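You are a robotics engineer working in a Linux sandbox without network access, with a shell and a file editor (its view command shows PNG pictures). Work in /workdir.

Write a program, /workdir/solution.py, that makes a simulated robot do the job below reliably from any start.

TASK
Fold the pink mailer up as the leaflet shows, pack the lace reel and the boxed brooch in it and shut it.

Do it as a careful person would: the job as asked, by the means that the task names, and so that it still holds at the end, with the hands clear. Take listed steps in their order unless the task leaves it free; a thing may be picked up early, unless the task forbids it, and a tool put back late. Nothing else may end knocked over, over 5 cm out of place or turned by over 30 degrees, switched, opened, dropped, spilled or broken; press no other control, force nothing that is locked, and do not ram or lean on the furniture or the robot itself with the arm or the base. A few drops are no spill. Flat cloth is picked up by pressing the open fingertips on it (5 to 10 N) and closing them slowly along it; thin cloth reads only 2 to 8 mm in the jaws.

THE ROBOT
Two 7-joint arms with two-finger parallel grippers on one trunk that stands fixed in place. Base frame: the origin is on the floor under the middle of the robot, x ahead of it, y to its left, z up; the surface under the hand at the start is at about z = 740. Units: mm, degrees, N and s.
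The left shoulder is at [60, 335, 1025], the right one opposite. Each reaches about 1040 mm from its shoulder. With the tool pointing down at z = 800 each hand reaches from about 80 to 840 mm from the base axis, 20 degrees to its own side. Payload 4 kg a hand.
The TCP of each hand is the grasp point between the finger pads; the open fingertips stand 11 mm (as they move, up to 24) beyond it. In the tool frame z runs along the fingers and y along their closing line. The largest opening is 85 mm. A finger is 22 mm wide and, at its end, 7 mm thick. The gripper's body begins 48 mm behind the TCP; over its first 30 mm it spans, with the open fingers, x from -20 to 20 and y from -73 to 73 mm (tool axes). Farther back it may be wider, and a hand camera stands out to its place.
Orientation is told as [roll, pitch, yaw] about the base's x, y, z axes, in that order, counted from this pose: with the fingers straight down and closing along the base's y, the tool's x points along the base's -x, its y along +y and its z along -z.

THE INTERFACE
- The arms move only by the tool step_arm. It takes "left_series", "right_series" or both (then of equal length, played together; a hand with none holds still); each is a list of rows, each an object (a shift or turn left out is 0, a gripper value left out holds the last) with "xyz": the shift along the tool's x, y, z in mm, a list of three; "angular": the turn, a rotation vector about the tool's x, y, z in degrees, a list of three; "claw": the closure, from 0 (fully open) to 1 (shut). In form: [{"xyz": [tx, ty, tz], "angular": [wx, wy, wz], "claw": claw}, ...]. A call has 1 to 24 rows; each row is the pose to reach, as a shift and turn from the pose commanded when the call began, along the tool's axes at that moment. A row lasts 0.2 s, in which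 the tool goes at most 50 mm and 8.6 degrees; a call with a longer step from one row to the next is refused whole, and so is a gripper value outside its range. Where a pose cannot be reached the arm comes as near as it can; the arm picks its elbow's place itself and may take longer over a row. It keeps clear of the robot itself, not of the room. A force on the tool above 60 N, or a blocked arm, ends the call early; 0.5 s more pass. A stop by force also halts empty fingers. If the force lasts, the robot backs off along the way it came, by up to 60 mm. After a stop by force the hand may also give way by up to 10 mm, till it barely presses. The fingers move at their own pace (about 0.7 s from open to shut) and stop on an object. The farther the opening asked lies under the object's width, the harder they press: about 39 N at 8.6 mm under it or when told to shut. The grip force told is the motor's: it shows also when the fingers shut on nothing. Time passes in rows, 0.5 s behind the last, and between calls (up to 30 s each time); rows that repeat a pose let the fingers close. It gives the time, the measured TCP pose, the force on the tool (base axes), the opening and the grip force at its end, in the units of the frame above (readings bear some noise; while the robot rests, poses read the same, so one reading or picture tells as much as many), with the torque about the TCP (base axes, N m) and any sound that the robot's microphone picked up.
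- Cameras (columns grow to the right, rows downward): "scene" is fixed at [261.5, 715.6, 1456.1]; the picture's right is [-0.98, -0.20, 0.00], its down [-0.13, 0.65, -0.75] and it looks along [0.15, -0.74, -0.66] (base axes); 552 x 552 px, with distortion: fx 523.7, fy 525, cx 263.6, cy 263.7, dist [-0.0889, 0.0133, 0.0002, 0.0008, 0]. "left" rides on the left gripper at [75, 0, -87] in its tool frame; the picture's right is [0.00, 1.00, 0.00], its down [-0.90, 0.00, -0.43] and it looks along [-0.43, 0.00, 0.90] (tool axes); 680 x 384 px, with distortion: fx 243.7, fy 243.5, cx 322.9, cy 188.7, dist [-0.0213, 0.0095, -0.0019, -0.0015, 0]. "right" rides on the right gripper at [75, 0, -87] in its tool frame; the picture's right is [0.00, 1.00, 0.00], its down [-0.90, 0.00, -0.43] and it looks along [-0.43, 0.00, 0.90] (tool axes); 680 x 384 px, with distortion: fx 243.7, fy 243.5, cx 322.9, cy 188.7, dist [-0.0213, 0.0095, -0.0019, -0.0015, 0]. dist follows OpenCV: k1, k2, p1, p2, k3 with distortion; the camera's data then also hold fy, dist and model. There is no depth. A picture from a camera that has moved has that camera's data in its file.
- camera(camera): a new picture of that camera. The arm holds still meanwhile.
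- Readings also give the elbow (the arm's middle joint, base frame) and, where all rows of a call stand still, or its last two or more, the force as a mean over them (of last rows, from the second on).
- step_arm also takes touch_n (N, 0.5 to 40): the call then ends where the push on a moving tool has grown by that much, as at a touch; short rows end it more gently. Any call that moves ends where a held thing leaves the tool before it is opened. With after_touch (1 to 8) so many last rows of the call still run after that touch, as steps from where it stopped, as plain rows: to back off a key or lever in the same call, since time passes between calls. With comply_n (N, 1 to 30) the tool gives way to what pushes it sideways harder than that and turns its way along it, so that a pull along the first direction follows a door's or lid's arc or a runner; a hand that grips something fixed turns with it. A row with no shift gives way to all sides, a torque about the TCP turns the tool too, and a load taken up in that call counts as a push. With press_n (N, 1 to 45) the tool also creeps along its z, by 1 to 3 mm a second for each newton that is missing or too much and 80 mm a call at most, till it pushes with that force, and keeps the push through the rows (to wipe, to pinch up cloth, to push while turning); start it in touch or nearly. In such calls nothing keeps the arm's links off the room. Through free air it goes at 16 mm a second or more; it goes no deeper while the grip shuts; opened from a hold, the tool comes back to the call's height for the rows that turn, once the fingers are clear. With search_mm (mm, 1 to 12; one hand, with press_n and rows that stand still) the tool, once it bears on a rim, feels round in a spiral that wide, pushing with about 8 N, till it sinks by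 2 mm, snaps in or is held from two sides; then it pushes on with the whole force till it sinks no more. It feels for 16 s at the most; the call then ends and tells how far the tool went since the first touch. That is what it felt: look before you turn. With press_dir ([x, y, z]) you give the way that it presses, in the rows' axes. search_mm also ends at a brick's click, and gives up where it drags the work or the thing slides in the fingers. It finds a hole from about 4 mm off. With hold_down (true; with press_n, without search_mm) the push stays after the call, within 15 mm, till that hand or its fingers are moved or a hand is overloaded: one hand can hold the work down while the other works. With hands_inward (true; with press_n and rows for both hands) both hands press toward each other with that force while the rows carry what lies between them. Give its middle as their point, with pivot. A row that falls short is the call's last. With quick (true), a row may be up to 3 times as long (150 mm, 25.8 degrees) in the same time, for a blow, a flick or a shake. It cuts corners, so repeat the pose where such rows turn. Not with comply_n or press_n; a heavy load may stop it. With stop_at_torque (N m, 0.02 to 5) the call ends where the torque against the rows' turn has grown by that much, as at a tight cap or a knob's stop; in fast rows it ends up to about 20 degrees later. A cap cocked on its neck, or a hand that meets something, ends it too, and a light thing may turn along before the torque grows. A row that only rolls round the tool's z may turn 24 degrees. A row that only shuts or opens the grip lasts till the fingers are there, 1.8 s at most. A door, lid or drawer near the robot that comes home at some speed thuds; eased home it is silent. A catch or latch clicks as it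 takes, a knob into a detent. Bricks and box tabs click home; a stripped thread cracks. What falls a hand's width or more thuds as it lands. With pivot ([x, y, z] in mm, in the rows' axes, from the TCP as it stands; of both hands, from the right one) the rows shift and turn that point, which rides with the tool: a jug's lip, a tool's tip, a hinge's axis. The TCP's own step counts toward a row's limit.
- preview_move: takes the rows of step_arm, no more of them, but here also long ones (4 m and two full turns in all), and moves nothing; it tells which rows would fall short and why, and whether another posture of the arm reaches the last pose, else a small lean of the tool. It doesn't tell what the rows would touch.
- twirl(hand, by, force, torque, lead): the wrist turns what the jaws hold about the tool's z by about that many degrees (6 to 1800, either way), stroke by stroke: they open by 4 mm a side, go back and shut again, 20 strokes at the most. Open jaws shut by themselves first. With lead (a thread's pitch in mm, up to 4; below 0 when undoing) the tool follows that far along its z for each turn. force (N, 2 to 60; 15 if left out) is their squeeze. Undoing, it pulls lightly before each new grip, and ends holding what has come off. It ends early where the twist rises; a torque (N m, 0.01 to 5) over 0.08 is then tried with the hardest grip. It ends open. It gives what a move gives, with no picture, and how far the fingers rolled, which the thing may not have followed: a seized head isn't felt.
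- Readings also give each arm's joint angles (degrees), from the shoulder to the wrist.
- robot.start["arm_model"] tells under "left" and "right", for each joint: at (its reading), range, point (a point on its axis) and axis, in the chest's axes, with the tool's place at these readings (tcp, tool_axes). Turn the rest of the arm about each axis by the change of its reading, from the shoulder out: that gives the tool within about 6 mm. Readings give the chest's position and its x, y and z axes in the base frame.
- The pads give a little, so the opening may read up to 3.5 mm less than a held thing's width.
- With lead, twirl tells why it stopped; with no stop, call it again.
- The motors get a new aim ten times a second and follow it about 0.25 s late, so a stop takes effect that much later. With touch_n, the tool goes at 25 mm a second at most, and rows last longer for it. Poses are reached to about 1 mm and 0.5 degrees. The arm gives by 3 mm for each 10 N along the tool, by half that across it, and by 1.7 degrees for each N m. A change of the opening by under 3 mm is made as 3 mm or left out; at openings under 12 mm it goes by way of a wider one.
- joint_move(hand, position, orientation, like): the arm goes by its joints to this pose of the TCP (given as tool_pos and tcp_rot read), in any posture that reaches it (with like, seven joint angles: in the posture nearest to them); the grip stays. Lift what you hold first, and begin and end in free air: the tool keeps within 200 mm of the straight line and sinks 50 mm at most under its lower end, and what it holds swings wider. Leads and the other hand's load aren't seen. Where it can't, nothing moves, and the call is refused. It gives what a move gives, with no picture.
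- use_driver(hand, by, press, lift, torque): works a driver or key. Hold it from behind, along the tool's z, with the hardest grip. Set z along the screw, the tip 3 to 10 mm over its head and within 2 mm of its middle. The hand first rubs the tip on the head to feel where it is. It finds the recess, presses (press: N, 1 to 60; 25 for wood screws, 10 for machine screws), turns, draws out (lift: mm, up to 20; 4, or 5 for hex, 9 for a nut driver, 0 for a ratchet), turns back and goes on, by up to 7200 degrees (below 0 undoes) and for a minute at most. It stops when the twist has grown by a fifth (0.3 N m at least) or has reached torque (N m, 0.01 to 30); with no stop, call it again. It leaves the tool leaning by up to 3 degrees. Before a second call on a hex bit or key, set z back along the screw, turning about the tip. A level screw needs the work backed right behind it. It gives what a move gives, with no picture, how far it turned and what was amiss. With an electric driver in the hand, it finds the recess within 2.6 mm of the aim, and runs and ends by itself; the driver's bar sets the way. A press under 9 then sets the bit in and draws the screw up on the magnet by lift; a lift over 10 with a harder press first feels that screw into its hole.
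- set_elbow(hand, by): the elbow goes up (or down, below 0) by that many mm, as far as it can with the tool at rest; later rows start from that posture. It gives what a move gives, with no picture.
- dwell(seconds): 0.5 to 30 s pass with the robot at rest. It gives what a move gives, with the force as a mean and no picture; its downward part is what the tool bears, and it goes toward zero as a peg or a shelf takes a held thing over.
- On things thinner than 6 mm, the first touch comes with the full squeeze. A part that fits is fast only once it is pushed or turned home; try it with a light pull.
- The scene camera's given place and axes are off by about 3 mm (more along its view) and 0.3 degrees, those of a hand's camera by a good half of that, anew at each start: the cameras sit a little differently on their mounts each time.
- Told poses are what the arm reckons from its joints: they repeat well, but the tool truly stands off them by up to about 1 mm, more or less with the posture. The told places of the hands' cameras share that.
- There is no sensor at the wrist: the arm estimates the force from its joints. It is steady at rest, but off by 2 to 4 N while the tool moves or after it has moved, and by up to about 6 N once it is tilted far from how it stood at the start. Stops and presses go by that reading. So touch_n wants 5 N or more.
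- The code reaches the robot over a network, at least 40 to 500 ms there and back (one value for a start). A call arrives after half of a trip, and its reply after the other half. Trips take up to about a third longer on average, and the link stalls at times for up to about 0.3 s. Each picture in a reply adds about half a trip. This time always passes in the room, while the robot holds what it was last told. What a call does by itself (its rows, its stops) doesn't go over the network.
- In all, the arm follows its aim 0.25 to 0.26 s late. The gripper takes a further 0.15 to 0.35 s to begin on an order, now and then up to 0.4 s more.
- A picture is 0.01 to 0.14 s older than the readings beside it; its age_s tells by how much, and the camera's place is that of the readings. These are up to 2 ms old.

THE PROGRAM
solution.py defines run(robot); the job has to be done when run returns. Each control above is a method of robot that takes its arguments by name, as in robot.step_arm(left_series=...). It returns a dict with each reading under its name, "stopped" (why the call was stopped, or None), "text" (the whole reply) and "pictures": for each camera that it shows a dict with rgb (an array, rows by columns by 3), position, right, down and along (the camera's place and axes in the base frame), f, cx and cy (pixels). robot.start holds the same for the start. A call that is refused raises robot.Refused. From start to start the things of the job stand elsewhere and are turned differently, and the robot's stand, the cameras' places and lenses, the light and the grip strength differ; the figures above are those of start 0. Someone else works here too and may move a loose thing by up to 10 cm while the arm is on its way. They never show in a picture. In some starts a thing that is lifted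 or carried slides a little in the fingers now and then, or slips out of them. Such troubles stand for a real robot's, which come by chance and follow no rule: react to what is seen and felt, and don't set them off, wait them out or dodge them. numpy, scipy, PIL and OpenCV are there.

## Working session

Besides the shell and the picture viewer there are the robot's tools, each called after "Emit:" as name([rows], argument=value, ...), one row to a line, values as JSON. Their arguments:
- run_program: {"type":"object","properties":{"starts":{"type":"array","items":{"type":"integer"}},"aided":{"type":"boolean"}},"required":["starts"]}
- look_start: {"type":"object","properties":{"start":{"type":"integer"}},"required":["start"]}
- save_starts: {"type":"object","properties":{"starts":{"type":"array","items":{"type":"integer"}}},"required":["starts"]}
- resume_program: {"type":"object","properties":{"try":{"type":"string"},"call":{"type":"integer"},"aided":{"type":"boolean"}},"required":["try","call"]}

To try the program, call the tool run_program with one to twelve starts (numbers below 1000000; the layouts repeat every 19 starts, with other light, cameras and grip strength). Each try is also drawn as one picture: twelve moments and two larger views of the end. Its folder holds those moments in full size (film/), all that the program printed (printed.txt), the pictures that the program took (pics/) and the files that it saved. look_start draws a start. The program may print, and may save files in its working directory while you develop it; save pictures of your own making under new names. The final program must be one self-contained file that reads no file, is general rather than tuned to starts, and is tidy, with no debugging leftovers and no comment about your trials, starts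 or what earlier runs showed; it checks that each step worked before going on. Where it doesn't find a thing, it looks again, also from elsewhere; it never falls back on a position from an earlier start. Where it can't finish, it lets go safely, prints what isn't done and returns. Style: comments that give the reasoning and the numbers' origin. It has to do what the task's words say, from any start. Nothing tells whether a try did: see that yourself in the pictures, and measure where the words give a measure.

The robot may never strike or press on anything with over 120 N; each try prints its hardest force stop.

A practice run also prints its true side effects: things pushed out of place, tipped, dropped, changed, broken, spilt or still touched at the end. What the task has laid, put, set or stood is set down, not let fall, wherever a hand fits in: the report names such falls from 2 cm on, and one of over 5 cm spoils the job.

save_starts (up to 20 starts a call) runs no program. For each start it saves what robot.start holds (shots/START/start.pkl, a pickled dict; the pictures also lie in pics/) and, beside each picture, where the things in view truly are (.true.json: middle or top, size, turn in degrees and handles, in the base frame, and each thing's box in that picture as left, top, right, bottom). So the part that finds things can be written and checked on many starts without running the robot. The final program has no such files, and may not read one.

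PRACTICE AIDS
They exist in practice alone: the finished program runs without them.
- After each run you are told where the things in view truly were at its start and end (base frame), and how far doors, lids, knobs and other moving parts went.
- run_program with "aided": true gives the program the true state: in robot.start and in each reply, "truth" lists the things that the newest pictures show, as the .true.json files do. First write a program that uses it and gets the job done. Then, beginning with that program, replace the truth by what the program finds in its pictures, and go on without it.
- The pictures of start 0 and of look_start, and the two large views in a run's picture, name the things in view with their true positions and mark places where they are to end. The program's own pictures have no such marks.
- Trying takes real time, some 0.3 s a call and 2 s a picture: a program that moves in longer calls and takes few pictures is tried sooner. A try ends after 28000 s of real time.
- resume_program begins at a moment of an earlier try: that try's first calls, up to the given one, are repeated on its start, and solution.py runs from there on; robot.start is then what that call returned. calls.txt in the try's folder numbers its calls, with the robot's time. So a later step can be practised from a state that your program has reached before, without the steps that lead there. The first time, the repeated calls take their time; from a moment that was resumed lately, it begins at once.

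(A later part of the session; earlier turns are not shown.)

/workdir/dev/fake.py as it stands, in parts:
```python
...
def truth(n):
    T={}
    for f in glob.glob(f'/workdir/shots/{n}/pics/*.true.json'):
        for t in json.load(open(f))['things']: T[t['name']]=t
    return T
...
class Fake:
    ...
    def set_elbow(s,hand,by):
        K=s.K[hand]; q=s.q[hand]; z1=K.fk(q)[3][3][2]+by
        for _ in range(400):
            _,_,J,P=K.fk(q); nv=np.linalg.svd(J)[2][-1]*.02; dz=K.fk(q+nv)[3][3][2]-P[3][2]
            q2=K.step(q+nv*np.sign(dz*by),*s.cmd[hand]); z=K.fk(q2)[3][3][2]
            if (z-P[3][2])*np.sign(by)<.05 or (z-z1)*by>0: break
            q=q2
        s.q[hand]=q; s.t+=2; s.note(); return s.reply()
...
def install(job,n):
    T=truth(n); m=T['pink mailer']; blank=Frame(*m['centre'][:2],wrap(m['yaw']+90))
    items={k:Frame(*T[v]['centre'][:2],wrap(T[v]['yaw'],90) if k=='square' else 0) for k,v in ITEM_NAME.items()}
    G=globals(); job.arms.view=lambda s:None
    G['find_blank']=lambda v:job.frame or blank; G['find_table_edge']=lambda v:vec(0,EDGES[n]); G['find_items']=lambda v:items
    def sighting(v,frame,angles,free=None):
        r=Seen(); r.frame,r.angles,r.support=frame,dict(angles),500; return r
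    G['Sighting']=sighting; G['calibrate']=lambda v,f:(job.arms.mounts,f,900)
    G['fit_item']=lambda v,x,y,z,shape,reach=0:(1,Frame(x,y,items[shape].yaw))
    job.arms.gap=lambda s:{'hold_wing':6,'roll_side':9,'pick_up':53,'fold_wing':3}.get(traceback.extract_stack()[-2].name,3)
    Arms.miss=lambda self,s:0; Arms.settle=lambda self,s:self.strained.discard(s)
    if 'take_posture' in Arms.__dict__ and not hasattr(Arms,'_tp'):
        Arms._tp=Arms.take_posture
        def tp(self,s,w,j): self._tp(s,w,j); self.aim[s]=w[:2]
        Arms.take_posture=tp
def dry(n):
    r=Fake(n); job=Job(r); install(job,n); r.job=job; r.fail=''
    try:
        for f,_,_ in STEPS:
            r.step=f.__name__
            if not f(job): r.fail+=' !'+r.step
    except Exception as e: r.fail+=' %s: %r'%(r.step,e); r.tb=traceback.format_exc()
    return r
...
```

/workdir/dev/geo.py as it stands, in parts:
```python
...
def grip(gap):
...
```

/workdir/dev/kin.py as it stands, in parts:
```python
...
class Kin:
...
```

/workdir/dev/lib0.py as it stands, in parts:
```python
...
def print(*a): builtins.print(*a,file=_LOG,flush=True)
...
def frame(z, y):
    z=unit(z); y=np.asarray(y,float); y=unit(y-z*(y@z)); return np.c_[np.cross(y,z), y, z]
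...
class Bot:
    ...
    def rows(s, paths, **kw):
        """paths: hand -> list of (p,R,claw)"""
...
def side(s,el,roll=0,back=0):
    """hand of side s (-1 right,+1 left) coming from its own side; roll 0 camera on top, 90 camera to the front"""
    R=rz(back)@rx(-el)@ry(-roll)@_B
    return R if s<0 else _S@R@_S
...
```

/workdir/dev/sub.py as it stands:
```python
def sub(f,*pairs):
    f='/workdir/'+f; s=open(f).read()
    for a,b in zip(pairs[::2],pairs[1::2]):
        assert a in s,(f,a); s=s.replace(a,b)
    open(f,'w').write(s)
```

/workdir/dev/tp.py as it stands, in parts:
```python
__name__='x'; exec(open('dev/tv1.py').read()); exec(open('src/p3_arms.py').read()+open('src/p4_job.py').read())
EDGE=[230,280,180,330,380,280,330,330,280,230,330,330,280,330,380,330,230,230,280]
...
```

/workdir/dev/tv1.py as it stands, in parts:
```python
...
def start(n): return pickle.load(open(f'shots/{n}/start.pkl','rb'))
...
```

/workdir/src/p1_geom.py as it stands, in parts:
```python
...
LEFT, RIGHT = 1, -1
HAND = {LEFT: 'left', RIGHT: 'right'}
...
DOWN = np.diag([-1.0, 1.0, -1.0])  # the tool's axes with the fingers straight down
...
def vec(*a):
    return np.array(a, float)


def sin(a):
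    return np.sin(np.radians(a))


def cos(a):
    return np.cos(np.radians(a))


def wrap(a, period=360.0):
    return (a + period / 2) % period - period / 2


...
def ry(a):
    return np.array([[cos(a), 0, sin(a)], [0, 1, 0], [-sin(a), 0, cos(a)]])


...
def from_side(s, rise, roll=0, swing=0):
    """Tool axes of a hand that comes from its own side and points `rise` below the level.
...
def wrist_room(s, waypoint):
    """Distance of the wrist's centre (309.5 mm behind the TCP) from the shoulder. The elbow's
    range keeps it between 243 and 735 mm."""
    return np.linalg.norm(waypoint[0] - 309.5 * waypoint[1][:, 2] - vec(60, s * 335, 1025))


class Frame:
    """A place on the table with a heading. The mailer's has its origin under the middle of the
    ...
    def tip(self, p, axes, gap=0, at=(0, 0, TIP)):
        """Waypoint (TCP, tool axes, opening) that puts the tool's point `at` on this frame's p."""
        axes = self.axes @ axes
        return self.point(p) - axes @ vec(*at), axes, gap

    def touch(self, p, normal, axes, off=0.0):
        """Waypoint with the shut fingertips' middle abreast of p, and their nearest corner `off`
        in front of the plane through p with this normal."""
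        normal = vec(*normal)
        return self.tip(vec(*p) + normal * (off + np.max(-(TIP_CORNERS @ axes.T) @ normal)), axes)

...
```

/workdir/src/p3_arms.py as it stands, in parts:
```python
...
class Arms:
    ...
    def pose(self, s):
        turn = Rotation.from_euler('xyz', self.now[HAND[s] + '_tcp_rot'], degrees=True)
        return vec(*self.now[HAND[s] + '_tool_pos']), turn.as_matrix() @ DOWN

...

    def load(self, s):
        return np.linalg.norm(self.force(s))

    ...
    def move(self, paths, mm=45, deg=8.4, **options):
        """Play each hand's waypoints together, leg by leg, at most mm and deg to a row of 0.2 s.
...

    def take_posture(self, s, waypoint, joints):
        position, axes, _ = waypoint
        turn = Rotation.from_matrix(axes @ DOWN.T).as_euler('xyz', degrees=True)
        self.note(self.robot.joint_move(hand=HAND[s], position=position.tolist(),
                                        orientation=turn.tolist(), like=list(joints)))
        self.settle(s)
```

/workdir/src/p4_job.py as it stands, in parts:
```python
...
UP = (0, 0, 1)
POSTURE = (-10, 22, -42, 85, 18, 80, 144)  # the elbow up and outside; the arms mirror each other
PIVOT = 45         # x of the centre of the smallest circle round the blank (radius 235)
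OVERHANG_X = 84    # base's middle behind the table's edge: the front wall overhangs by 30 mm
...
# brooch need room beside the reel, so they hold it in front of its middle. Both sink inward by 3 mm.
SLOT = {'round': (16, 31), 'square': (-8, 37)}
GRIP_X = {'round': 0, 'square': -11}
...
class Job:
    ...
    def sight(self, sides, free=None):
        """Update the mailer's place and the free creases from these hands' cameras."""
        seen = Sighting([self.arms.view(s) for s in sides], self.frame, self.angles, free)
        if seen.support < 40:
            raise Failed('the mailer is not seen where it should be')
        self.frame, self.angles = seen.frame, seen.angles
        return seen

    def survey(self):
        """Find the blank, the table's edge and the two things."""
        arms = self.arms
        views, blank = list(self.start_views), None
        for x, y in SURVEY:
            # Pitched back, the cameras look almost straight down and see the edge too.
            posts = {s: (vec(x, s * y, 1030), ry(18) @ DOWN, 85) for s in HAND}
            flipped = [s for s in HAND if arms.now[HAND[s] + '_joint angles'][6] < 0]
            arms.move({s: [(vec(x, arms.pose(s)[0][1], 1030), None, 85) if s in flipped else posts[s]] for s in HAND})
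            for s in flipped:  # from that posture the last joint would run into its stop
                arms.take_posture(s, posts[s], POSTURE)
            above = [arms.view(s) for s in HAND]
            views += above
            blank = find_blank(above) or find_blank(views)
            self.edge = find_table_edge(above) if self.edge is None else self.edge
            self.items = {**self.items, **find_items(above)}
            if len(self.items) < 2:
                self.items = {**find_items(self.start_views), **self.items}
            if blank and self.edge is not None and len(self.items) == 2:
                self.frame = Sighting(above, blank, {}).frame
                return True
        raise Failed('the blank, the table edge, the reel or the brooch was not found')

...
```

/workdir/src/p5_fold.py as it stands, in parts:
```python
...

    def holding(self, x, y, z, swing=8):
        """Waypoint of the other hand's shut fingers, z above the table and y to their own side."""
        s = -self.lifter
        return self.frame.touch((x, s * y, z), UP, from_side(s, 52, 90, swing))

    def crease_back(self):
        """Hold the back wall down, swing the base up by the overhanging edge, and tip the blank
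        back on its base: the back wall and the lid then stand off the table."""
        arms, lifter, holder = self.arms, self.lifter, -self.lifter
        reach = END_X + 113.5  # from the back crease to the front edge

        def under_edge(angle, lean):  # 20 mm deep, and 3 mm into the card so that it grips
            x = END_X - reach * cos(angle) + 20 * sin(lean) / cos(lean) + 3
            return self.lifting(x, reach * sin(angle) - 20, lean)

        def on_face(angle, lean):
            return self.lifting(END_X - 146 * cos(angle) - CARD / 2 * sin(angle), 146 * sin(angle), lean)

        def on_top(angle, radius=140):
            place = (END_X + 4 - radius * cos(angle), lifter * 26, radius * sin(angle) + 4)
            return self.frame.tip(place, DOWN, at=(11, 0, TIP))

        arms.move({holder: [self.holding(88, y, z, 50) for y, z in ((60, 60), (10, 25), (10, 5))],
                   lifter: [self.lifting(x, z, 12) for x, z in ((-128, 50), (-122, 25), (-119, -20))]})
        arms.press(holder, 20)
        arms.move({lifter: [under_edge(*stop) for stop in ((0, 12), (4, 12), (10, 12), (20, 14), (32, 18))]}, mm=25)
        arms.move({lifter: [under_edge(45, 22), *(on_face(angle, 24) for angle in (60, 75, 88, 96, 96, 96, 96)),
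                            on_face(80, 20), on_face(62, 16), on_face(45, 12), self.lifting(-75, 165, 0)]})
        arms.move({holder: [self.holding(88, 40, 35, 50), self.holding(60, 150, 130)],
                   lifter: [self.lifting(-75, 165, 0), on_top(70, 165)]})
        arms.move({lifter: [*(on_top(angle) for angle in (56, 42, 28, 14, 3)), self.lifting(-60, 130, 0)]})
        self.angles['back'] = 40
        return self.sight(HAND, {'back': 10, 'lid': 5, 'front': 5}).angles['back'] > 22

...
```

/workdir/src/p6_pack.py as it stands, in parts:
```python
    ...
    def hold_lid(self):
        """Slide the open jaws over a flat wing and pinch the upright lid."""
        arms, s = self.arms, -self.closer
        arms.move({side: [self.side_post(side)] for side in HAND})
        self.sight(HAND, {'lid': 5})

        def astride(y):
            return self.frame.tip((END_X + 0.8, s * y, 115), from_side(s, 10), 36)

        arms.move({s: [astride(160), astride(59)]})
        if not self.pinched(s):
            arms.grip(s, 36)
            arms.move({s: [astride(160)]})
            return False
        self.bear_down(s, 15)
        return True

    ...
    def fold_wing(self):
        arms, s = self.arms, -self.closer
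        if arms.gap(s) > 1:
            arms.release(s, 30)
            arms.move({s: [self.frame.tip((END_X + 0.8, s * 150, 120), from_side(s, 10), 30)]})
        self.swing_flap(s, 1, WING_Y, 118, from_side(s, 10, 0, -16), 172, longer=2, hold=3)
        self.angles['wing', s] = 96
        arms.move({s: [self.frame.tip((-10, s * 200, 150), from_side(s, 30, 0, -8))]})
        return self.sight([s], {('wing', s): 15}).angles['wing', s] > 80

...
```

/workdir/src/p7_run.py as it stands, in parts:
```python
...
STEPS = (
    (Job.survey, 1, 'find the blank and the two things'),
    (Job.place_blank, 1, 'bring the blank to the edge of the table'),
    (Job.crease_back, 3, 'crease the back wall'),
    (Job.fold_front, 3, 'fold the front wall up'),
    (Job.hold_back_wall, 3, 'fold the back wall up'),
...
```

```bash
cd /workdir && cat > dev/psi.py <<'EOF'
"""feasible elbow swivel (0 up, + outward) per call line, over layouts"""
__name__='x'
exec(open('/workdir/dev/fake.py').read())
def Rz(a): c,s=np.cos(a),np.sin(a); o=np.zeros_like(a); return np.moveaxis(np.array([[c,-s,o],[s,c,o],[o,o,o+1]]),(0,1),(-2,-1))
def Ry(a): c,s=np.cos(a),np.sin(a); o=np.zeros_like(a); return np.moveaxis(np.array([[c,o,s],[o,o+1,o],[-s,o,c]]),(0,1),(-2,-1))
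T_=lambda R:np.swapaxes(R,-1,-2)
K=Kin('right'); q=K.q0; R0=(Rz(q[0])@Ry(q[1])@Rz(-q[2])@Ry(q[3])@Rz(-q[4])@Ry(q[5])@Rz(-q[6])).T@K.R
SH=vec(60,-335,1025); MIR=np.diag([1,-1,1.])
def ik(p,R,psi):
    W=p-309.5*R[:,2]-SH; d=np.linalg.norm(W); u=W/d; a=(421**2-314.4**2+d*d)/2/d; r=np.sqrt(max(421**2-a*a,1))
    up=vec(0,0,1)-u[2]*u; up/=np.linalg.norm(up); out=np.cross(u,up)
    E=a*u+r*(cos(psi)[:,None]*up+sin(psi)[:,None]*out)
    q1=np.arctan2(E[:,1],E[:,0]); q2=np.arccos(E[:,2]/421); A=Rz(q1)@Ry(q2); f=np.einsum('nji,nj->ni',A,W-E)
    q3=-np.arctan2(f[:,1],f[:,0]); q4=np.arctan2(np.hypot(f[:,0],f[:,1]),f[:,2]); B=T_(A@Rz(-q3)@Ry(q4))@R@R0.T
    q5=-np.arctan2(B[:,1,2],B[:,0,2]); q6=np.arccos(np.clip(B[:,2,2],-1,1)); q7=-np.arctan2(B[:,2,1],-B[:,2,0])
    Q=np.degrees(np.c_[q1,q2,q3,q4,q5,q6,q7]); Q[:,6]=(Q[:,6]+90)%360-90
    return Q,E+SH
PS=np.arange(-40,131,10.)
def cmds(n):
    # commanded poses
    old=Fake.note
    def note(s): old(s); s.rows[-1]['cmd']=dict(s.cmd)
    Fake.note=note; r=dry(n); Fake.note=old; return r
if 'table' in sys.argv:
  G={}
  for n in [int(a) for a in sys.argv[1:] if a.isdigit()] or [n for n in range(19) if n!=2]:
    r=cmds(n); y0=truth(n)['pink mailer']['centre'][1]; last={}
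    for x in r.rows:
        for s,h in HAND.items():
            p,R=x['cmd'][h]
            if h in last and np.allclose(last[h][0],p) and np.allclose(last[h][1],R): continue
            last[h]=p,R
            if s==LEFT: p,R=MIR@p,MIR@R@MIR
            Q,E=ik(p,R,PS); late=[f.__name__ for f,_,_ in STEPS].index(x['step'])>13
            role=('C' if s==r.job.closer else 'G') if late else 'L' if s==r.job.lifter else 'H'
            g=G.setdefault((x['step'],role),[set() for _ in PS])
            for i in range(len(PS)):
                if Q[i,6]>172: g[i].add('7')
                if Q[i,5]>114: g[i].add('6')
                if Q[i,1]>123: g[i].add('2')
                if s==RIGHT and 780+s*y0+E[i,1]<70: g[i].add('w')
                if E[i,2]<850: g[i].add('z')
                if Q[i,5]<12: g[i].add('s')
  print(' '*18+''.join('%-5d'%p for p in PS))
  for (st,role),g in G.items(): print('%-15s %s '%(st,role)+''.join('%-5s'%(''.join(sorted(c)) or '.') for c in g))
EOF
python dev/psi.py table
```

```text
                  -40  -30  -20  -10  0    10   20   30   40   50   60   70   80   90   100  110  120  130  
survey          L 7    7    7    7    7    .    .    .    .    .    .    .    .    6    6    6    6    6    
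survey          H 7    7    7    7    7    7    7    7    7    .    .    .    .    6    6    6    6    6    
place_blank     L 7    7    7    7    s    .    .    .    s    .    .    w    w    w    6w   6w   6    6    
place_blank     H 7    7    7    7    7    .    .    .    .    .    .    w    w    w    6w   6w   6    6    
crease_back     L 7    7    s    s    .    .    .    s    s    .    .    .    w    6w   6w   6    6    6z   
crease_back     H 7    7    7    7    7    7    7    7    7    7    7    7w   7w   7w   7w   7w   67   67z  
fold_front      L 7    7    7s   7s   s    s    .    .    .    .    .    .    .    .    6    6    6    6z   
fold_front      H 7    7    7    7    7    7    7    7s   7s   7    7    .    .    .    .    .    .    z    
hold_back_wall  L 7    7    7    7    7    7    7    7s   7s   7sw  7sw  7sw  sw   w    w    wz   2wz  2wz  
hold_back_wall  H 7    7    7    7    7    7    7    7s   7s   7s   .    w    w    w    w    w    .    z    
move_in         L 7    7    7    7    7    7    7    7    7    7    7s   7sw  sw   w    w    z    2z   2z   
move_in         H 7    7    7    7    7    7    7    .    .    w    w    w    w    w    w    w    w    w    
first_ears      H 7    7    7    7    7    7    7    7    7    7sw  7sw  sw   w    w    w    wz   2wz  2wz  
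first_raise     L 7    7    7    7    7    7    7    7    .    .    .    s    .    w    .    z    2z   2z   
first_raise     H 7    7    7    7    7    .    .    .    w    w    w    w    w    w    w    w    wz   2wz  
first_roll      H 7    7    7    7s   7s   7s   7s   7s   7s   7sw  7sw  7w   7w   7w   w    6w   6wz  6wz  
change_hands    H 7    7    7    7    .    .    s    s    .    .    .    .    .    .    .    6    6    6    
change_hands    L 7    7    7    7    .    .    .    .    s    sw   sw   sw   w    w    w    wz   wz   2wz  
second_ears     L 7    7    7    7    7    7    7    7    7s   7sw  7sw  sw   w    w    w    wz   2wz  2wz  
second_raise    L 7    7    7    7    7    7    7    7s   sw   sw   sw   sw   w    w    w    w    wz   2wz  
second_raise    H 7    7    .    .    .    .    s    s    s    .    .    .    .    .    .    .    .    z    
second_roll     L 7    7    7    7s   7s   7s   7s   7s   7s   7sw  7sw  w    w    w    w    6w   6wz  26wz 
let_go_of_box   H 7    7    .    .    .    .    s    s    .    w    w    w    w    w    w    w    w    w    
let_go_of_box   L 7    7    7    .    .    .    .    .    s    sw   w    w    w    w    w    6w   6w   6w   
pack_reel       C 7    7    7s   7s   7s   7s   .    .    .    .    .    .    .    6    6    6    6    6    
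pack_brooch     G 7    7    7    7    7    7    7    7    .    .    w    w    w    6w   6w   6w   6w   6w   
hold_lid        C 7    7    7    7    .    .    .    .    s    s    .    .    .    .    .    6    6    6    
hold_lid        G 67   67   7    7    7    .    .    .    .    w    w    w    w    w    w    6w   6wz  26wz 
hold_wing       C 67   7    7    7    7    7    7    7    7    7s   7s   7s   7s   s    .    z    2z   2z   
fold_wing       G 67   67   7    7    7    7    7    7    7w   7w   7w   7sw  7sw  sw   w    wz   2wz  2wz  
tuck_in         G 67   67   7    7    7    7    7    7    7s   7sw  7sw  7sw  sw   sw   w    wz   2wz  2wz  
tuck_in         C 67   67   7    7    7    7    7    7    7    7    7    7s   7s   s    .    z    2z   2z   
shut_lid        G 7    7    .    .    .    .    .    .    s    sw   w    w    w    w    w    w    w    wz   
shut_lid        C 67   7    7    7    7    7    7    7    7s   7s   7s   7s   s    s    .    z    2z   2z   
clear_hands     C .    .    .    .    .    .    .    .    .    .    .    .    .    .    .    .    .    .    
clear_hands     G .    .    .    .    .    .    .    .    .    .    w    w    w    w    w    w    w    6w   
```

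```bash
cd /workdir && cat > /tmp/c.py <<'EOF'
import sys; sys.argv=['x']
exec(open('dev/psi.py').read())
exec(open('dev/geo.py').read().split('def mir')[0])
F=Frame(0,0,0)
for rise,roll,sw,x in ((52,90,50,88),(38,0,35,92),(40,0,40,92),(45,0,40,92),(45,20,40,92),(45,-20,40,92),(50,0,50,92),(40,0,30,96)):
    A=from_side(RIGHT,rise,roll,sw); p,R,_=F.touch((x,-10,2.8),UP,A)
    P=np.vstack(list(grip(0).values()))@R.T+p-vec(0,0,740)
    m=((abs(P[:,1])<218)&(P[:,2]<110))|((abs(P[:,1])<132)&(P[:,2]<170))
    out='%s clear %.0f minz %.0f wrist %s'%((rise,roll,sw,x),(P[m,0]-53-.105*P[m,2]).min(),P[P[:,2]>-9,2].min(),p-309.5*R[:,2]-vec(0,0,740))
    for fx,fy in ((314,0),(314,-170),(464,0),(464,-150)):
        p,R,_=Frame(fx,fy,0).touch((x,-10,2.8),UP,A); Q,E=ik(p,R,PS); ok=(Q[:,6]<170)&(Q[:,5]<112)&(Q[:,1]<120)&(E[:,2]>860)
        out+=' | %s %d'%(PS[ok][[0,-1]] if ok.any() else None,wrist_room(RIGHT,(p,R)))
    print(out)
for fy in (80,0,-80,-170):
  for nm,w in (('post',((-10,-215,100),from_side(RIGHT,40,0,-8))),('wing',((21,-145,125),from_side(RIGHT,10,0,-16))),('wing in',((40,-35,118),from_side(RIGHT,10,0,-16))),('ear',((40,-45,16),from_side(RIGHT,28,0,-16))),('pinchb',((52,-64,32),from_side(RIGHT,21)))):
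    p,R,_=Frame(450,fy,0).tip(*w); Q,E=ik(p,R,np.arange(0,101,20.)); print(fy,'%-8s'%nm,'j7',Q[:,6],'j6',Q[:,5],'Ey',E[:,1])
p,R,_=Frame(450,80,0).tip((-10,-215,100),from_side(RIGHT,40,0,-8)); print(ik(p,R,np.arange(0,101,20.))[0])
EOF
python /tmp/c.py
```

```text
(52, 90, 50, 88) clear 0 minz 3 wrist [ 245. -142.  270.] | [ 80. 120.] 535 | [-40. 120.] 500 | None 677 | None 650
(38, 0, 35, 92) clear 12 minz 3 wrist [ 243. -225.  217.] | [-40. 110.] 513 | [-10. 110.] 505 | [-40. 130.] 659 | [-40. 130.] 651
(40, 0, 40, 92) clear 17 minz 3 wrist [ 256. -206.  226.] | [-40. 120.] 529 | [-10. 110.] 515 | [-40. 130.] 675 | [-40. 120.] 663
(45, 0, 40, 92) clear 13 minz 3 wrist [ 244. -191.  246.] | [-40. 120.] 519 | [-10. 120.] 499 | [-40. 130.] 664 | [-40. 120.] 648
(45, 20, 40, 92) clear -7 minz 3 wrist [ 244. -191.  248.] | [  0. 120.] 519 | [ 10. 120.] 499 | [-40. 130.] 664 | [-10. 120.] 648
(45, -20, 40, 92) clear 9 minz 3 wrist [ 244. -191.  248.] | [-40. 120.] 519 | [-40. 120.] 499 | [-40. 130.] 664 | [-40. 120.] 648
(50, 0, 50, 92) clear 5 minz 3 wrist [ 256. -148.  265.] | [-40. 120.] 543 | [-10. 120.] 510 | [-40. 130.] 686 | [-40. 110.] 661
(40, 0, 30, 96) clear 7 minz 3 wrist [ 224. -231.  226.] | [-40. 110.] 492 | [-10. 110.] 485 | [-40. 130.] 639 | [-40. 130.] 632
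80 post     j7 [159. 150. 120.  54.  24.  15.] j6 [52. 34. 18. 18. 33. 52.] Ey [-375. -479. -571. -640. -678. -679.]
80 wing     j7 [188. 190. 193. 195. 206.  16.] j6 [81. 62. 42. 22.  3. 17.] Ey [-387. -491. -581. -645. -678. -673.]
80 wing in  j7 [184. 193. 203. 219. 257. -36.] j6 [82. 64. 47. 30. 17. 19.] Ey [-267. -370. -464. -535. -577. -583.]
80 ear      j7 [182. 194. 213. 251. -53. -22.] j6 [63. 46. 31. 20. 22. 35.] Ey [-246. -347. -440. -511. -553. -561.]
80 pinchb   j7 [168. 166. 159. 133.  79.  51.] j6 [68. 51. 34. 20. 19. 32.] Ey [-301. -396. -480. -544. -579. -582.]
0 post     j7 [157. 143. 115.  75.  47.  32.] j6 [57. 41. 29. 29. 41. 57.] Ey [-431. -528. -615. -681. -717. -720.]
0 wing     j7 [184. 181. 175. 158. 103.  54.] j6 [80. 60. 41. 24. 15. 26.] Ey [-468. -564. -644. -699. -723. -711.]
0 wing in  j7 [185. 190. 194. 200. 231.   7.] j6 [81. 62. 43. 24.  5. 16.] Ey [-352. -457. -548. -615. -650. -649.]
0 ear      j7 [184. 192. 204. 243. -24.  -1.] j6 [63. 45. 27. 11. 16. 33.] Ey [-328. -432. -524. -593. -629. -630.]
0 pinchb   j7 [168. 163. 150. 124.  86.  62.] j6 [70. 53. 38. 28. 29. 40.] Ey [-370. -464. -546. -606. -636. -634.]
-80 post     j7 [155. 139. 115.  86.  63.  48.] j6 [62. 49. 41. 42. 51. 65.] Ey [-481. -568. -645. -704. -738. -742.]
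-80 wing     j7 [177. 170. 157. 135. 100.  70.] j6 [81. 63. 47. 35. 32. 39.] Ey [-532. -615. -683. -728. -745. -730.]
-80 wing in  j7 [183. 182. 179. 167. 109.  48.] j6 [80. 61. 42. 23. 11. 22.] Ey [-435. -534. -617. -676. -703. -695.]
-80 ear      j7 [183. 184. 183. 152.  28.  24.] j6 [62. 43. 24.  5. 16. 35.] Ey [-411. -511. -597. -659. -688. -681.]
-80 pinchb   j7 [166. 158. 143. 118.  91.  71.] j6 [73. 58. 45. 38. 40. 50.] Ey [-436. -525. -600. -654. -679. -672.]
-170 post     j7 [153. 137. 117.  95.  77.  62.] j6 [71. 60. 55. 56. 64. 75.] Ey [-531. -603. -668. -718. -747. -751.]
-170 wing     j7 [169. 159. 144. 124. 101.  79.] j6 [86. 71. 58. 50. 49. 55.] Ey [-584. -653. -708. -743. -753. -738.]
-170 wing in  j7 [177. 171. 160. 138. 102.  69.] j6 [81. 63. 46. 33. 29. 37.] Ey [-512. -598. -670. -718. -736. -723.]
-170 ear      j7 [177. 170. 154. 111.  65.  47.] j6 [62. 44. 28. 19. 27. 43.] Ey [-492. -581. -656. -707. -727. -715.]
-170 pinchb   j7 [163. 152. 136. 116.  96.  79.] j6 [78. 65. 55. 51. 54. 63.] Ey [-502. -580. -646. -690. -709. -699.]
[[  -9.   38.    0.  126.  -76.   52.  159.]
 [ -31.   42.  -31.  126.  -65.   34.  150.]
 [ -45.   52.  -54.  126.  -34.   18.  120.]
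 [ -53.   65.  -72.  126.   33.   18.   54.]
 [ -56.   79.  -87.  126.   65.   33.   24.]
 [ -55.   94. -100.  126.   76.   52.   15.]]
```

```bash
cd /workdir && python - <<'EOF'
exec(open('dev/sub.py').read())
sub('src/p5_fold.py','''    def holding(self, x, y, z, swing=8):
        """Waypoint of the other hand's shut fingers, z above the table and y to their own side."""
        s = -self.lifter
        return self.frame.touch((x, s * y, z), UP, from_side(s, 52, 90, swing))
''','''    def holding(self, x, y, z, slant=(52, 90, 8)):
        """Waypoint of the other hand's shut fingers, z above the table and y to their own side."""
        s = -self.lifter
        return self.frame.touch((x, s * y, z), UP, from_side(s, *slant))
''','''        arms.move({holder: [self.holding(88, y, z, 50) for y, z in''','''        behind = (45, 0, 40)  # the hand stays 13 mm behind the base as that swings up
        arms.move({holder: [self.holding(92, y, z, behind) for y, z in''','self.holding(88, 40, 35, 50)','self.holding(92, 40, 35, behind)')
sub('src/p4_job.py',"SLOT = {'round': (16, 31), 'square': (-8, 37)}","SLOT = {'round': (20, 29), 'square': (-10, 35)}")
sub('src/p6_pack.py',"172, longer=2, hold=3)","172, longer=2, hold=1.5)")
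sub('dev/psi.py',"if Q[i,6]>172: g[i].add('7')","if (Q[i,4]>-8 if 'B' in sys.argv else Q[i,6]>172): g[i].add('5' if 'B' in sys.argv else '7')","if E[i,2]<850: g[i].add('z')","if E[i,2]<850: g[i].add('z')\n                if E[i,1]>-70: g[i].add('i')")
EOF
python dev/psi.py table B; python - <<'EOF'
import pickle,numpy as np
for n in range(19):
    S=pickle.load(open('/workdir/shots/%d/start.pkl'%n,'rb')); print(n,np.round(S['left_joint angles']).astype(int),np.round(S['right_joint angles']).astype(int))
EOF
```

```text
                  -40  -30  -20  -10  0    10   20   30   40   50   60   70   80   90   100  110  120  130  
survey          L .    .    .    .    5    5    5    5    5    5    5    5    5    56   56   56   56   56   
survey          H .    .    .    5    5    5    5    5    5    5    5    5    5    56   56   56   56   56   
place_blank     L i    i    i    i    5s   5    5    5    5s   5    5    5w   5w   5w   56w  56w  56   56   
place_blank     H i    i    .    .    5    5    5    5    5    5    5    5w   5w   5w   56w  56w  56   56   
crease_back     L i    i    5is  5is  5i   5i   5i   5is  5is  5i   5i   5i   5iw  56iw 56iw 56i  56i  56iz 
crease_back     H .    .    .    .    .    .    .    5    5    5    5    5w   5w   5w   5w   5w   5    56z  
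fold_front      L i    i    is   5is  5is  5is  5i   5i   5i   5i   5i   5i   5i   5i   56i  56i  56i  56iz 
fold_front      H i    .    .    .    .    .    .    s    5s   5    5    5    5    5    5    5    5    5z   
hold_back_wall  L i    .    .    .    .    .    .    5s   5s   5sw  5sw  5sw  5sw  5w   5w   5wz  25wz 25wz 
hold_back_wall  H i    .    .    .    .    .    .    s    5s   5s   5    5w   5w   5w   5w   5w   5    5z   
move_in         L i    .    .    .    .    .    .    .    .    .    s    5sw  5sw  5w   5w   5z   25z  25z  
move_in         H .    .    .    .    .    .    .    .    5    5w   5w   5w   5w   5w   5w   5w   5w   5w   
first_ears      H .    .    .    .    .    .    .    .    5    5sw  5sw  5sw  5w   5w   5w   5wz  25wz 25wz 
first_raise     L .    .    .    .    .    .    .    .    .    .    .    5s   5    5w   5    5z   25z  25z  
first_raise     H i    .    .    .    .    .    5    5    5w   5w   5w   5w   5w   5w   5w   5w   5wz  25wz 
first_roll      H i    i    .    5s   5s   5s   5s   5s   5s   5sw  5sw  5w   5w   5w   5w   56w  56wz 56wz 
change_hands    H i    .    .    5    5    5    5s   5s   5    5    5    5    5    5    5    56   56   56   
change_hands    L .    .    .    .    .    .    .    .    s    5sw  5sw  5sw  5w   5w   5w   5wz  5wz  25wz 
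second_ears     L i    i    .    .    .    .    .    .    s    5sw  5sw  5sw  5w   5w   5w   5wz  25wz 25wz 
second_raise    L i    i    .    .    .    .    5    5s   5sw  5sw  5sw  5sw  5w   5w   5w   5w   5wz  25wz 
second_raise    H i    .    .    .    .    .    s    5s   5s   5    5    5    5    5    5    5    5    5z   
second_roll     L i    i    i    5is  5s   5s   5s   5s   5s   5sw  5sw  5w   5w   5w   5w   56w  56wz 256wz
let_go_of_box   H i    .    .    .    .    .    s    5s   5    5w   5w   5w   5w   5w   5w   5w   5w   5w   
let_go_of_box   L i    i    .    5    5    5    5    5    5s   5sw  5w   5w   5w   5w   5w   56w  56w  56w  
pack_reel       C i    5i   5is  5is  5is  5is  5i   5i   5i   5i   5    5    5    56   56i  56i  56i  56i  
pack_brooch     G i    i    5i   5i   5i   5    5    5    5    5    5w   5w   5w   56w  56w  56w  56w  56w  
hold_lid        C i    .    .    .    5    5    5    5    5s   5s   5    5    5    5    5    56   56   56   
hold_lid        G 6    6    .    .    5    5    5    5    5    5w   5w   5w   5w   5w   5w   56w  56wz 256wz
hold_wing       C 6i   .    .    .    .    .    .    .    .    5s   5s   5s   5s   5s   5    5z   25z  25z  
fold_wing       G 6    6    .    .    .    .    .    .    w    5w   5w   5sw  5sw  5sw  5w   5wz  25wz 25wz 
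tuck_in         G 6i   6    .    .    .    .    .    .    5s   5sw  5sw  5sw  5sw  5sw  5w   5wz  25wz 25wz 
tuck_in         C 6i   6i   i    .    .    .    .    .    .    .    .    5s   5s   5s   5    5z   25z  25z  
shut_lid        G i    .    .    .    .    .    .    .    5s   5sw  5w   5w   5w   5w   5w   5w   5w   5wz  
shut_lid        C 6i   .    .    .    .    .    .    .    s    5s   5s   5s   5s   5s   5    5z   25z  25z  
clear_hands     C .    .    .    .    .    .    5    5    5    5    5    5    5    5    5    5    5    5    
clear_hands     G .    .    .    .    .    .    5    5    5    5    5w   5w   5w   5w   5w   5w   5w   56w  
0 [ -2  18 -36  87  11  79 145] [-24  30 -59  84  25  80 144]
1 [-28  39 -56  80  32  78 151] [-13  31 -50  80  24  80 143]
2 [  38   37   62   84  -33   79 -154] [ -2  32 -40  75  21  79 142]
3 [-10  25 -38  78  15  82 152] [  1  22 -40  81  14  83 139]
4 [ 14  22 -25  82  10  78 142] [   2   36   37   75  -22   76 -145]
5 [ -5  32 -40  80  20  76 144] [-17  31 -50  89  25  72 143]
6 [ 13  19 -22  78   7  84 145] [-38  38 -81  90  38  84 135]
7 [ 18  22 -22  74   8  86 141] [  36   18   64   94  -16   79 -150]
8 [  6  32 -29  76  15  76 145] [  37   39   73   88  -38   82 -142]
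9 [ 25  19 -25  84   8  79 130] [   1   33   42   78  -22   77 -139]
10 [ -2  33 -39  79  21  75 142] [-34  34 -76  84  33  87 138]
11 [  33   30   60   93  -27   73 -148] [ -1  34 -40  78  22  76 141]
12 [ 24  38 -18  51  11  92 143] [  34   21   60   86  -19   84 -154]
13 [  1  31 -34  74  17  80 145] [ -6  19 -43  84  13  82 142]
14 [ -8  31 -43  82  21  76 144] [-11  31 -48  79  23  80 143]
15 [ 21  26 -20  80   9  76 138] [  19   30   54   85  -24   78 -143]
16 [-35  42 -70  82  40  83 146] [ 12  36 -28  72  17  75 141]
17 [ 33  25 -24  76  10  82 124] [  27   36   70   79  -34   87 -139]
18 [ -5  19 -24  82   8  80 161] [-10  33 -48  82  24  76 141]
```

```bash
cd /workdir && cat > /tmp/c.py <<'EOF'
import sys; sys.argv=['x']
exec(open('dev/psi.py').read())
def B(Q): Q=Q.copy(); Q[:,4]=wrap(Q[:,4]+180); Q[:,5]*=-1; Q[:,6]-=180; return Q
ps=np.arange(-40,41,20.)
print(B(ik(vec(400,-200,1030),ry(18)@DOWN,ps)[0]))
for fy in (80,-170):
    p,R,_=Frame(450,fy,0).tip((-10,-215,100),from_side(RIGHT,40,0,-8)); print(B(ik(p,R,ps)[0]))
EOF
python /tmp/c.py
cat > /tmp/b1.py <<'EOF'
_s=Job.survey
def survey(self):
    r=_s(self)
    for s in HAND: self.arms.take_posture(s,(vec(400,s*200,1030),ry(18)@DOWN,85),(48,15,20,85,165,-90,-15))
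    return r
STEPS=((survey,1,''),)+STEPS[1:]
EOF
python dev/fake.py +/tmp/b1.py | cut -c1-900
```

```text
[[  57.   35.   69.   85.  151.  -99.   13.]
 [  44.   26.   41.   85.  162.  -93.   -1.]
 [  17.   22.    0.   85.  175.  -90.  -16.]
 [ -10.   26.  -41.   85. -172.  -91.  -32.]
 [ -23.   35.  -69.   85. -160.  -94.  -47.]]
[[ 28.  52.  54. 126.  94. -91. -15.]
 [ 13.  42.  31. 126.  98. -71. -17.]
 [ -9.  38.   0. 126. 104. -52. -21.]
 [-31.  42. -31. 126. 115. -34. -30.]
 [-45.  52. -54. 126. 146. -18. -60.]]
[[-11.  56.  50. 104. 116. -99.  -6.]
 [-24.  48.  27. 104. 125. -84. -15.]
 [-41.  45.  -0. 104. 137. -71. -27.]
 [-59.  48. -27. 104. 153. -60. -43.]
 [-72.  56. -50. 104. 173. -55. -63.]]
0 edge 230 y0 -24 lifter 1 closer 1 t297 | place_blank l: lim[5] | crease_back l: lim[5] | fold_wing r: wall79
1 edge 280 y0 30 lifter 1 closer 1 t297 | hold_lid r: wall49 | hold_wing l: ez852 lim[7] | fold_wing r: wall19 | tuck_in l: lim[7] r: wall56 | shut_lid l: lim[7]
2 edge 180 y0 73 lifter 1 closer 1 t315 | place_blank l: lim[4] r: lim[4 5] | crease_back l: lim[4 5] | fold_front l: lim[4] r: lim[4] | hold_back_wall l: MISS3@hold_back_wall:855 lim[4] r: wall-10 MISS104@hold_back_wall:867 lim[4 7] | move_in r: wall-17 | first_ears r: wall-30 | first_raise r: wall-32 | first_roll r: wall-33 | second_roll l: lim[5] | let_go_of_box r: wall-32 | pack_reel r: wall-32 | pack_brooch r: wall-27 | hold_lid r: wall-30 | hold_wing r: wall38 | fold_wing r: wall-36 | tuck_in r: wall-32 | shut_lid r: wall-22 | clear_hands r: wall-2
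3 edge 330 y0 31 lifter -1 closer 1 t296 | hold_wing l: lim[7] | tuck_in l: lim[7] | shut_lid l: lim[7]
4 edge 380 y0 -117 lifter 1 closer 1 t313 | pack_brooch ARMS115 | hold_lid r: lim[6] | fold_wing r: lim[6] | tuck_in l: lim[6] r: lim[6] | shut_lid l: lim[6]
5 edge 280 y0 -24 lifter -1 closer 1 t298 | tuck_in l: lim[7] | shut_lid l: lim[7]
6 edge 330 y0 -63 lifter 1 closer 1 t297 | tuck_in l: lim[6] | shut_lid l: lim[6]
7 edge 330 y0 -148 lifter 1 closer 1 t323 | crease_back l: lim[5] | hold_lid r: lim[6] | fold_wing r: lim[6] | tuck_in l: lim[6] r: lim[6] | shut_lid l: lim[6]
8 edge 280 y0 -64 lifter 1 closer 1 t314 | tuck_in l: lim[6] | shut_lid l: lim[6]
9 edge 230 y0 -171 lifter 1 closer 1 t313 | crease_back l: lim[5] | hold_back_wall r: lim[4] | hold_lid r: lim[6] | fold_wing r: lim[6]
10 edge 330 y0 -13 lifter 1 closer 1 t296
11 edge 330 y0 93 lifter -1 closer 1 t312 | tuck_in l: lim[7] | shut_lid l: lim[7]
12 edge 280 y0 -80 lifter 1 closer 1 t312 | crease_back l: lim[5] | tuck_in l: lim[6] | shut_lid l: lim[6]
13 edge 330 y0 12 lifter 1 closer 1 t297 | tuck_in l: lim[6] | shut_lid l: lim[6]
14 edge 380 y0 -11 lifter -1 closer 1 t298 | tuck_in l: lim[6] | shut_lid l: lim[6]
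15 edge 330 y0 -109 lifter 1 closer 1 t312 | hold_lid r: lim[6] | fold_wing r: lim[6] | tuck_in l: lim[6] r: lim[6] | shut_lid l: lim[6]
16 edge 230 y0 75 lifter -1 closer 1 t298 | place_blank r: lim[5] | crease_back r: lim[5] | tuck_in l: lim[7] | shut_lid l: lim[7]
17 edge 230 y0 -170 lifter 1 closer 1 t313 | crease_back l: lim[5] | hold_back_wall r: lim[4] | pack_brooch ARMS115 | hold_lid r: lim[6] | fold_wing r: lim[6] | tuck_in l: lim[6] r: lim[6] | shut_lid l: lim[6]
18 edge 280 y0 60 lifter 1 closer 1 t297 | let_go_of_box r: wall72 | pack_reel r: wall72 | hold_lid r: wall29 | hold_wing r: wall76 | fold_wing r: wall-3 | tuck_in l: lim[7] r: wall36 | shut_lid l: lim[7]
```

```bash
cd /workdir && python - <<'EOF'
exec(open('dev/sub.py').read())
sub('src/p4_job.py','''POSTURE = (-10, 22, -42, 85, 18, 80, 144)  # the elbow up and outside; the arms mirror each other
''','''# Joint angles with the elbow up and the wrist bent the way that leaves the last joint its whole
# range. Bent the other way, a hand that comes from the side needs its elbow out by the wall.
POSTURE = (44, 26, 41, 85, 162, -93, 0)
''','''            flipped = [s for s in HAND if arms.now[HAND[s] + '_joint angles'][6] < 0]
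            arms.move({s: [(vec(x, arms.pose(s)[0][1], 1030), None, 85) if s in flipped else posts[s]] for s in HAND})
            for s in flipped:  # from that posture the last joint would run into its stop
                arms.take_posture(s, posts[s], POSTURE)
''','''            flipped = [s for s in HAND if arms.joints(s)[5] > 0]
            arms.move({s: [(vec(x, arms.pose(s)[0][1], 1030), None, 85) if s in flipped else posts[s]] for s in HAND})
            for s in flipped:
                arms.take_posture(s, posts[s], POSTURE)
''')
sub('src/p3_arms.py','''    def load(self, s):''','''    def joints(self, s):
        return self.now[HAND[s] + '_joint angles']

    def load(self, s):''','''    def take_posture(''','''    def raise_elbow(self, s):
        """The elbow wanders as the hand turns; at its highest it is clear of table and walls."""
        self.note(self.robot.set_elbow(hand=HAND[s], by=200))

    def take_posture(''')
sub('src/p5_fold.py','''        arms = self.arms
        for name, end, swing''','''        arms = self.arms
        arms.raise_elbow(s)
        for name, end, swing''')
sub('src/p6_pack.py','''        self.sight(HAND, {'lid': 5})

        def astride(y)''','''        for side in HAND:
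            arms.raise_elbow(side)
        self.sight(HAND, {'lid': 5})

        def astride(y)''')
EOF
sed -i 's/WALL=80/WALL=110/' dev/fake.py; python dev/fake.py | cut -c1-700; python dev/fake.py 18 -v
```

```text
0 edge 230 y0 -24 lifter 1 closer 1 t305 | fold_wing r: wall108 lim[7] | tuck_in r: lim[7]
1 edge 280 y0 30 lifter 1 closer 1 t305 | hold_wing l: ez852 lim[7] | fold_wing r: wall52 lim[7] | tuck_in l: lim[7] r: wall81 lim[7] | shut_lid l: lim[7]
2 edge 180 y0 73 lifter 1 closer 1 t308 | place_blank l: lim[4] r: lim[4] | crease_back l: lim[4 5] | fold_front l: lim[4] r: lim[4] | hold_back_wall l: MISS3@hold_back_wall:864 lim[4] r: wall-10 MISS136@hold_back_wall:876 lim[4] | move_in r: wall-17 | first_ears r: wall20 lim[7] | first_raise r: wall95 | first_roll r: wall-20 lim[7] | hold_wing l: ez820 lim[7] | fold_wing r: wall8 lim[7] | tuck_in l: lim[7] r: wall36 | shut_lid l: lim[7]
3 edge 330 y0 31 lifter -1 closer 1 t304 | hold_wing l: lim[7] | fold_wing r: wall64 ez858 lim[7] | tuck_in l: lim[7] r: lim[7] | shut_lid l: lim[7]
4 edge 380 y0 -117 lifter 1 closer 1 t306
5 edge 280 y0 -24 lifter -1 closer 1 t306 | fold_wing r: wall107 lim[7] | tuck_in r: lim[7]
6 edge 330 y0 -63 lifter 1 closer 1 t305 | hold_wing l: ez846 lim[7] | fold_wing r: lim[7] | tuck_in l: lim[7] | shut_lid l: lim[7]
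7 edge 330 y0 -148 lifter 1 closer 1 t316 | hold_wing l: MISS12@swing_flap:917 lim[6 7] | fold_wing r: lim[7] | tuck_in l: MISS137@swing:1221 lim[5 6 7] r: lim[7] | shut_lid l: MISS88@shut_lid:1250 lim[5 6 7]
8 edge 280 y0 -64 lifter 1 closer 1 t307 | hold_wing l: ez794 lim[2 7] | fold_wing r: lim[7] | tuck_in l: lim[7] | shut_lid l: lim[7]
9 edge 230 y0 -171 lifter 1 closer 1 t305 | hold_back_wall r: lim[4] | pack_brooch r: lim[7] | hold_wing l: ez794 lim[2 7] | fold_wing r: lim[7] | tuck_in l: lim[7] | shut_lid l: lim[7]
10 edge 330 y0 -13 lifter 1 closer 1 t304 | hold_wing l: ez851 lim[7] | fold_wing r: wall105 lim[7] | tuck_in l: lim[7] | shut_lid l: lim[7]
11 edge 330 y0 93 lifter -1 closer 1 t305 | let_go_of_box r: wall86 | pack_reel r: wall86 | pack_brooch r: wall109 | hold_lid r: wall90 | hold_wing l: lim[7] | fold_wing r: wall7 ez823 lim[7] | tuck_in l: lim[7] r: wall82 MISS126@tuck_in:1236 lim[7] | shut_lid l: lim[7] r: wall54 ez782 MISS180@shut_lid:1250 lim[2 6 7] | clear_hands r: ez829 MISS25@clear_hands:1256 lim[6 7]
12 edge 280 y0 -80 lifter 1 closer 1 t305 | hold_wing l: MISS23@swing_flap:917 lim[6 7] | fold_wing r: lim[7] | tuck_in l: MISS135@swing:1221 lim[5 6 7] r: lim[7] | shut_lid l: MISS89@shut_lid:1250 lim[6 7]
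13 edge 330 y0 12 lifter 1 closer 1 t305 | fold_wing r: wall87 lim[7]
14 edge 380 y0 -11 lifter -1 closer 1 t306
15 edge 330 y0 -109 lifter 1 closer 1 t305 | hold_wing l: lim[6 7] | tuck_in l: MISS107@swing:1221 lim[5 6 7] | shut_lid l: MISS87@shut_lid:1250 lim[5 6 7]
16 edge 230 y0 75 lifter -1 closer 1 t305 | pack_reel l: lim[4] | fold_wing r: wall9 ez845 lim[7] | tuck_in r: wall58 lim[7]
17 edge 230 y0 -170 lifter 1 closer 1 t306 | hold_back_wall r: lim[4] | hold_wing l: MISS23@swing_flap:917 lim[6 7] | fold_wing r: lim[7] | tuck_in l: MISS132@swing:1221 lim[5 6 7] r: lim[7] | shut_lid l: MISS90@shut_lid:1250 lim[5 6 7]
18 edge 280 y0 60 lifter 1 closer 1 t305 | hold_wing l: lim[7] | fold_wing r: wall24 lim[7] | tuck_in l: lim[7] r: wall56 lim[7] | shut_lid l: lim[7]
18 edge 280 y0 60 lifter 1 closer 1 t305
   survey l: wall492 ez1406 J[ 44.  24.  42.  87. 163. -93.  -1.] r: wall342 ez1399 J[ 44.  24.  42.  87. 163. -93.  -1.]
   place_blank l: wall456 ez1361 J[ 27.  32.  50. 128. 115. -73. -22.] r: wall336 ez1275 J[ 24.  31.  46. 128. 115. -71. -23.]
   crease_back l: wall482 ez1338 J[ 93.  29.  56. 113. 150. -54. -22.] r: wall343 ez1214 J[ 16.  31.  27. 116. 124. -66.  55.]
   fold_front l: wall543 ez1336 J[ 46.  19.  49. 133. 121. -55.   1.] r: wall397 ez1315 J[ 28.  46.  15. 122.  94. -48.  70.]
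   hold_back_wall l: wall380 ez1158 J[ 12.  68.  26. 120.  89. -93.   6.] r: wall337 ez1317 J[ 13.  33.  30. 123. 119. -71.  23.]
   move_in l: wall465 ez1179 J[ 13.  67.  27. 108.  88. -92.  -7.] r: wall252 ez1331 J[  3.  43.  37. 126. 109. -78. -10.]
   first_ears l: wall467 ez1184 J[ 13.  67.  27. 108.  88. -92.  -7.] r: wall248 ez1215 J[-20.  38.   5. 125. 116. -59. -18.]
   first_raise l: wall445 ez1151 J[ 13.  67.  27. 108.  88. -91.  -8.] r: wall212 ez1247 J[-21.  38.   3. 125. 116. -58. -19.]
   first_roll l: wall469 ez1184 J[ 13.  67.  27. 108.  88. -91.  -8.] r: wall211 ez1295 J[ 35.  25. -11. 116.  30.  31. 111.]
   change_hands l: wall371 ez1173 J[ 10.  47.  48. 126. 107. -86.  -8.] r: wall358 ez1341 J[ -2.  41. -33. 125. -40.   9. 107.]
   second_ears l: wall371 ez1215 J[-19.  38.   6. 125. 115. -59. -18.] r: wall376 ez1346 J[ -2.  41. -33. 125. -40.   9. 107.]
   second_raise l: wall332 ez1247 J[-20.  38.   4. 125. 116. -59. -18.] r: wall267 ez1292 J[  1.  41. -31. 125. -41.   9. 107.]
   second_roll l: wall337 ez1297 J[ 34.  26. -12. 116.  31.  32. 111.] r: wall386 ez1347 J[  1.  41. -31. 125. -41.   9. 107.]
   let_go_of_box l: wall266 ez1315 J[-52.  47. -41. 124. -38.  34. 136.] r: wall148 ez1316 J[-51.  47. -40. 124. -39.  34. 136.]
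   pack_reel l: wall289 ez1313 J[  6.  20. -16. 113.   7.  48. 155.] r: wall148 ez1316 J[-51.  47. -40. 124. -39.  34. 136.]
   pack_brooch l: wall518 ez1422 J[  6.  20. -16. 113.   7.  48. 155.] r: wall179 ez1292 J[ -8.  22. -34. 112.  16.  50. 145.]
   hold_lid l: wall352 ez1349 J[-23.  38.  -0. 125. -63.  56. 160.] r: wall162 ez1212 J[-18.  63. -15. 108. -74.  68. 167.]
   hold_wing l: wall144 ez892 lim[7] J[-35.  71. -47. 106. -46.  43. 143.] r: wall266 ez1217 J[-18.  63. -15. 108. -74.  68. 167.]
   fold_wing l: wall275 ez1169 J[-35.  71. -47. 106. -46.  43. 143.] r: wall24 ez890 lim[7] J[-56.  48. -43. 123. -43.  42. 140.]
   tuck_in l: wall114 ez924 lim[7] J[-71.  99. -65. 125.   8.  19. 174.] r: wall56 ez995 lim[7] J[-15.  43. -41. 121. -57.  20. 130.]
   shut_lid l: wall111 ez963 lim[7] J[-57.  52. -50. 124. -25.  30. 122.] r: wall176 ez1298 J[-46.  44. -33. 124. -46.  38. 144.]
   clear_hands l: wall287 ez1349 J[-46.  16. -48. 110. -16.  59.  97.] r: wall233 ez1379 J[-29.  12. -26. 111. -23.  62. 105.]
```

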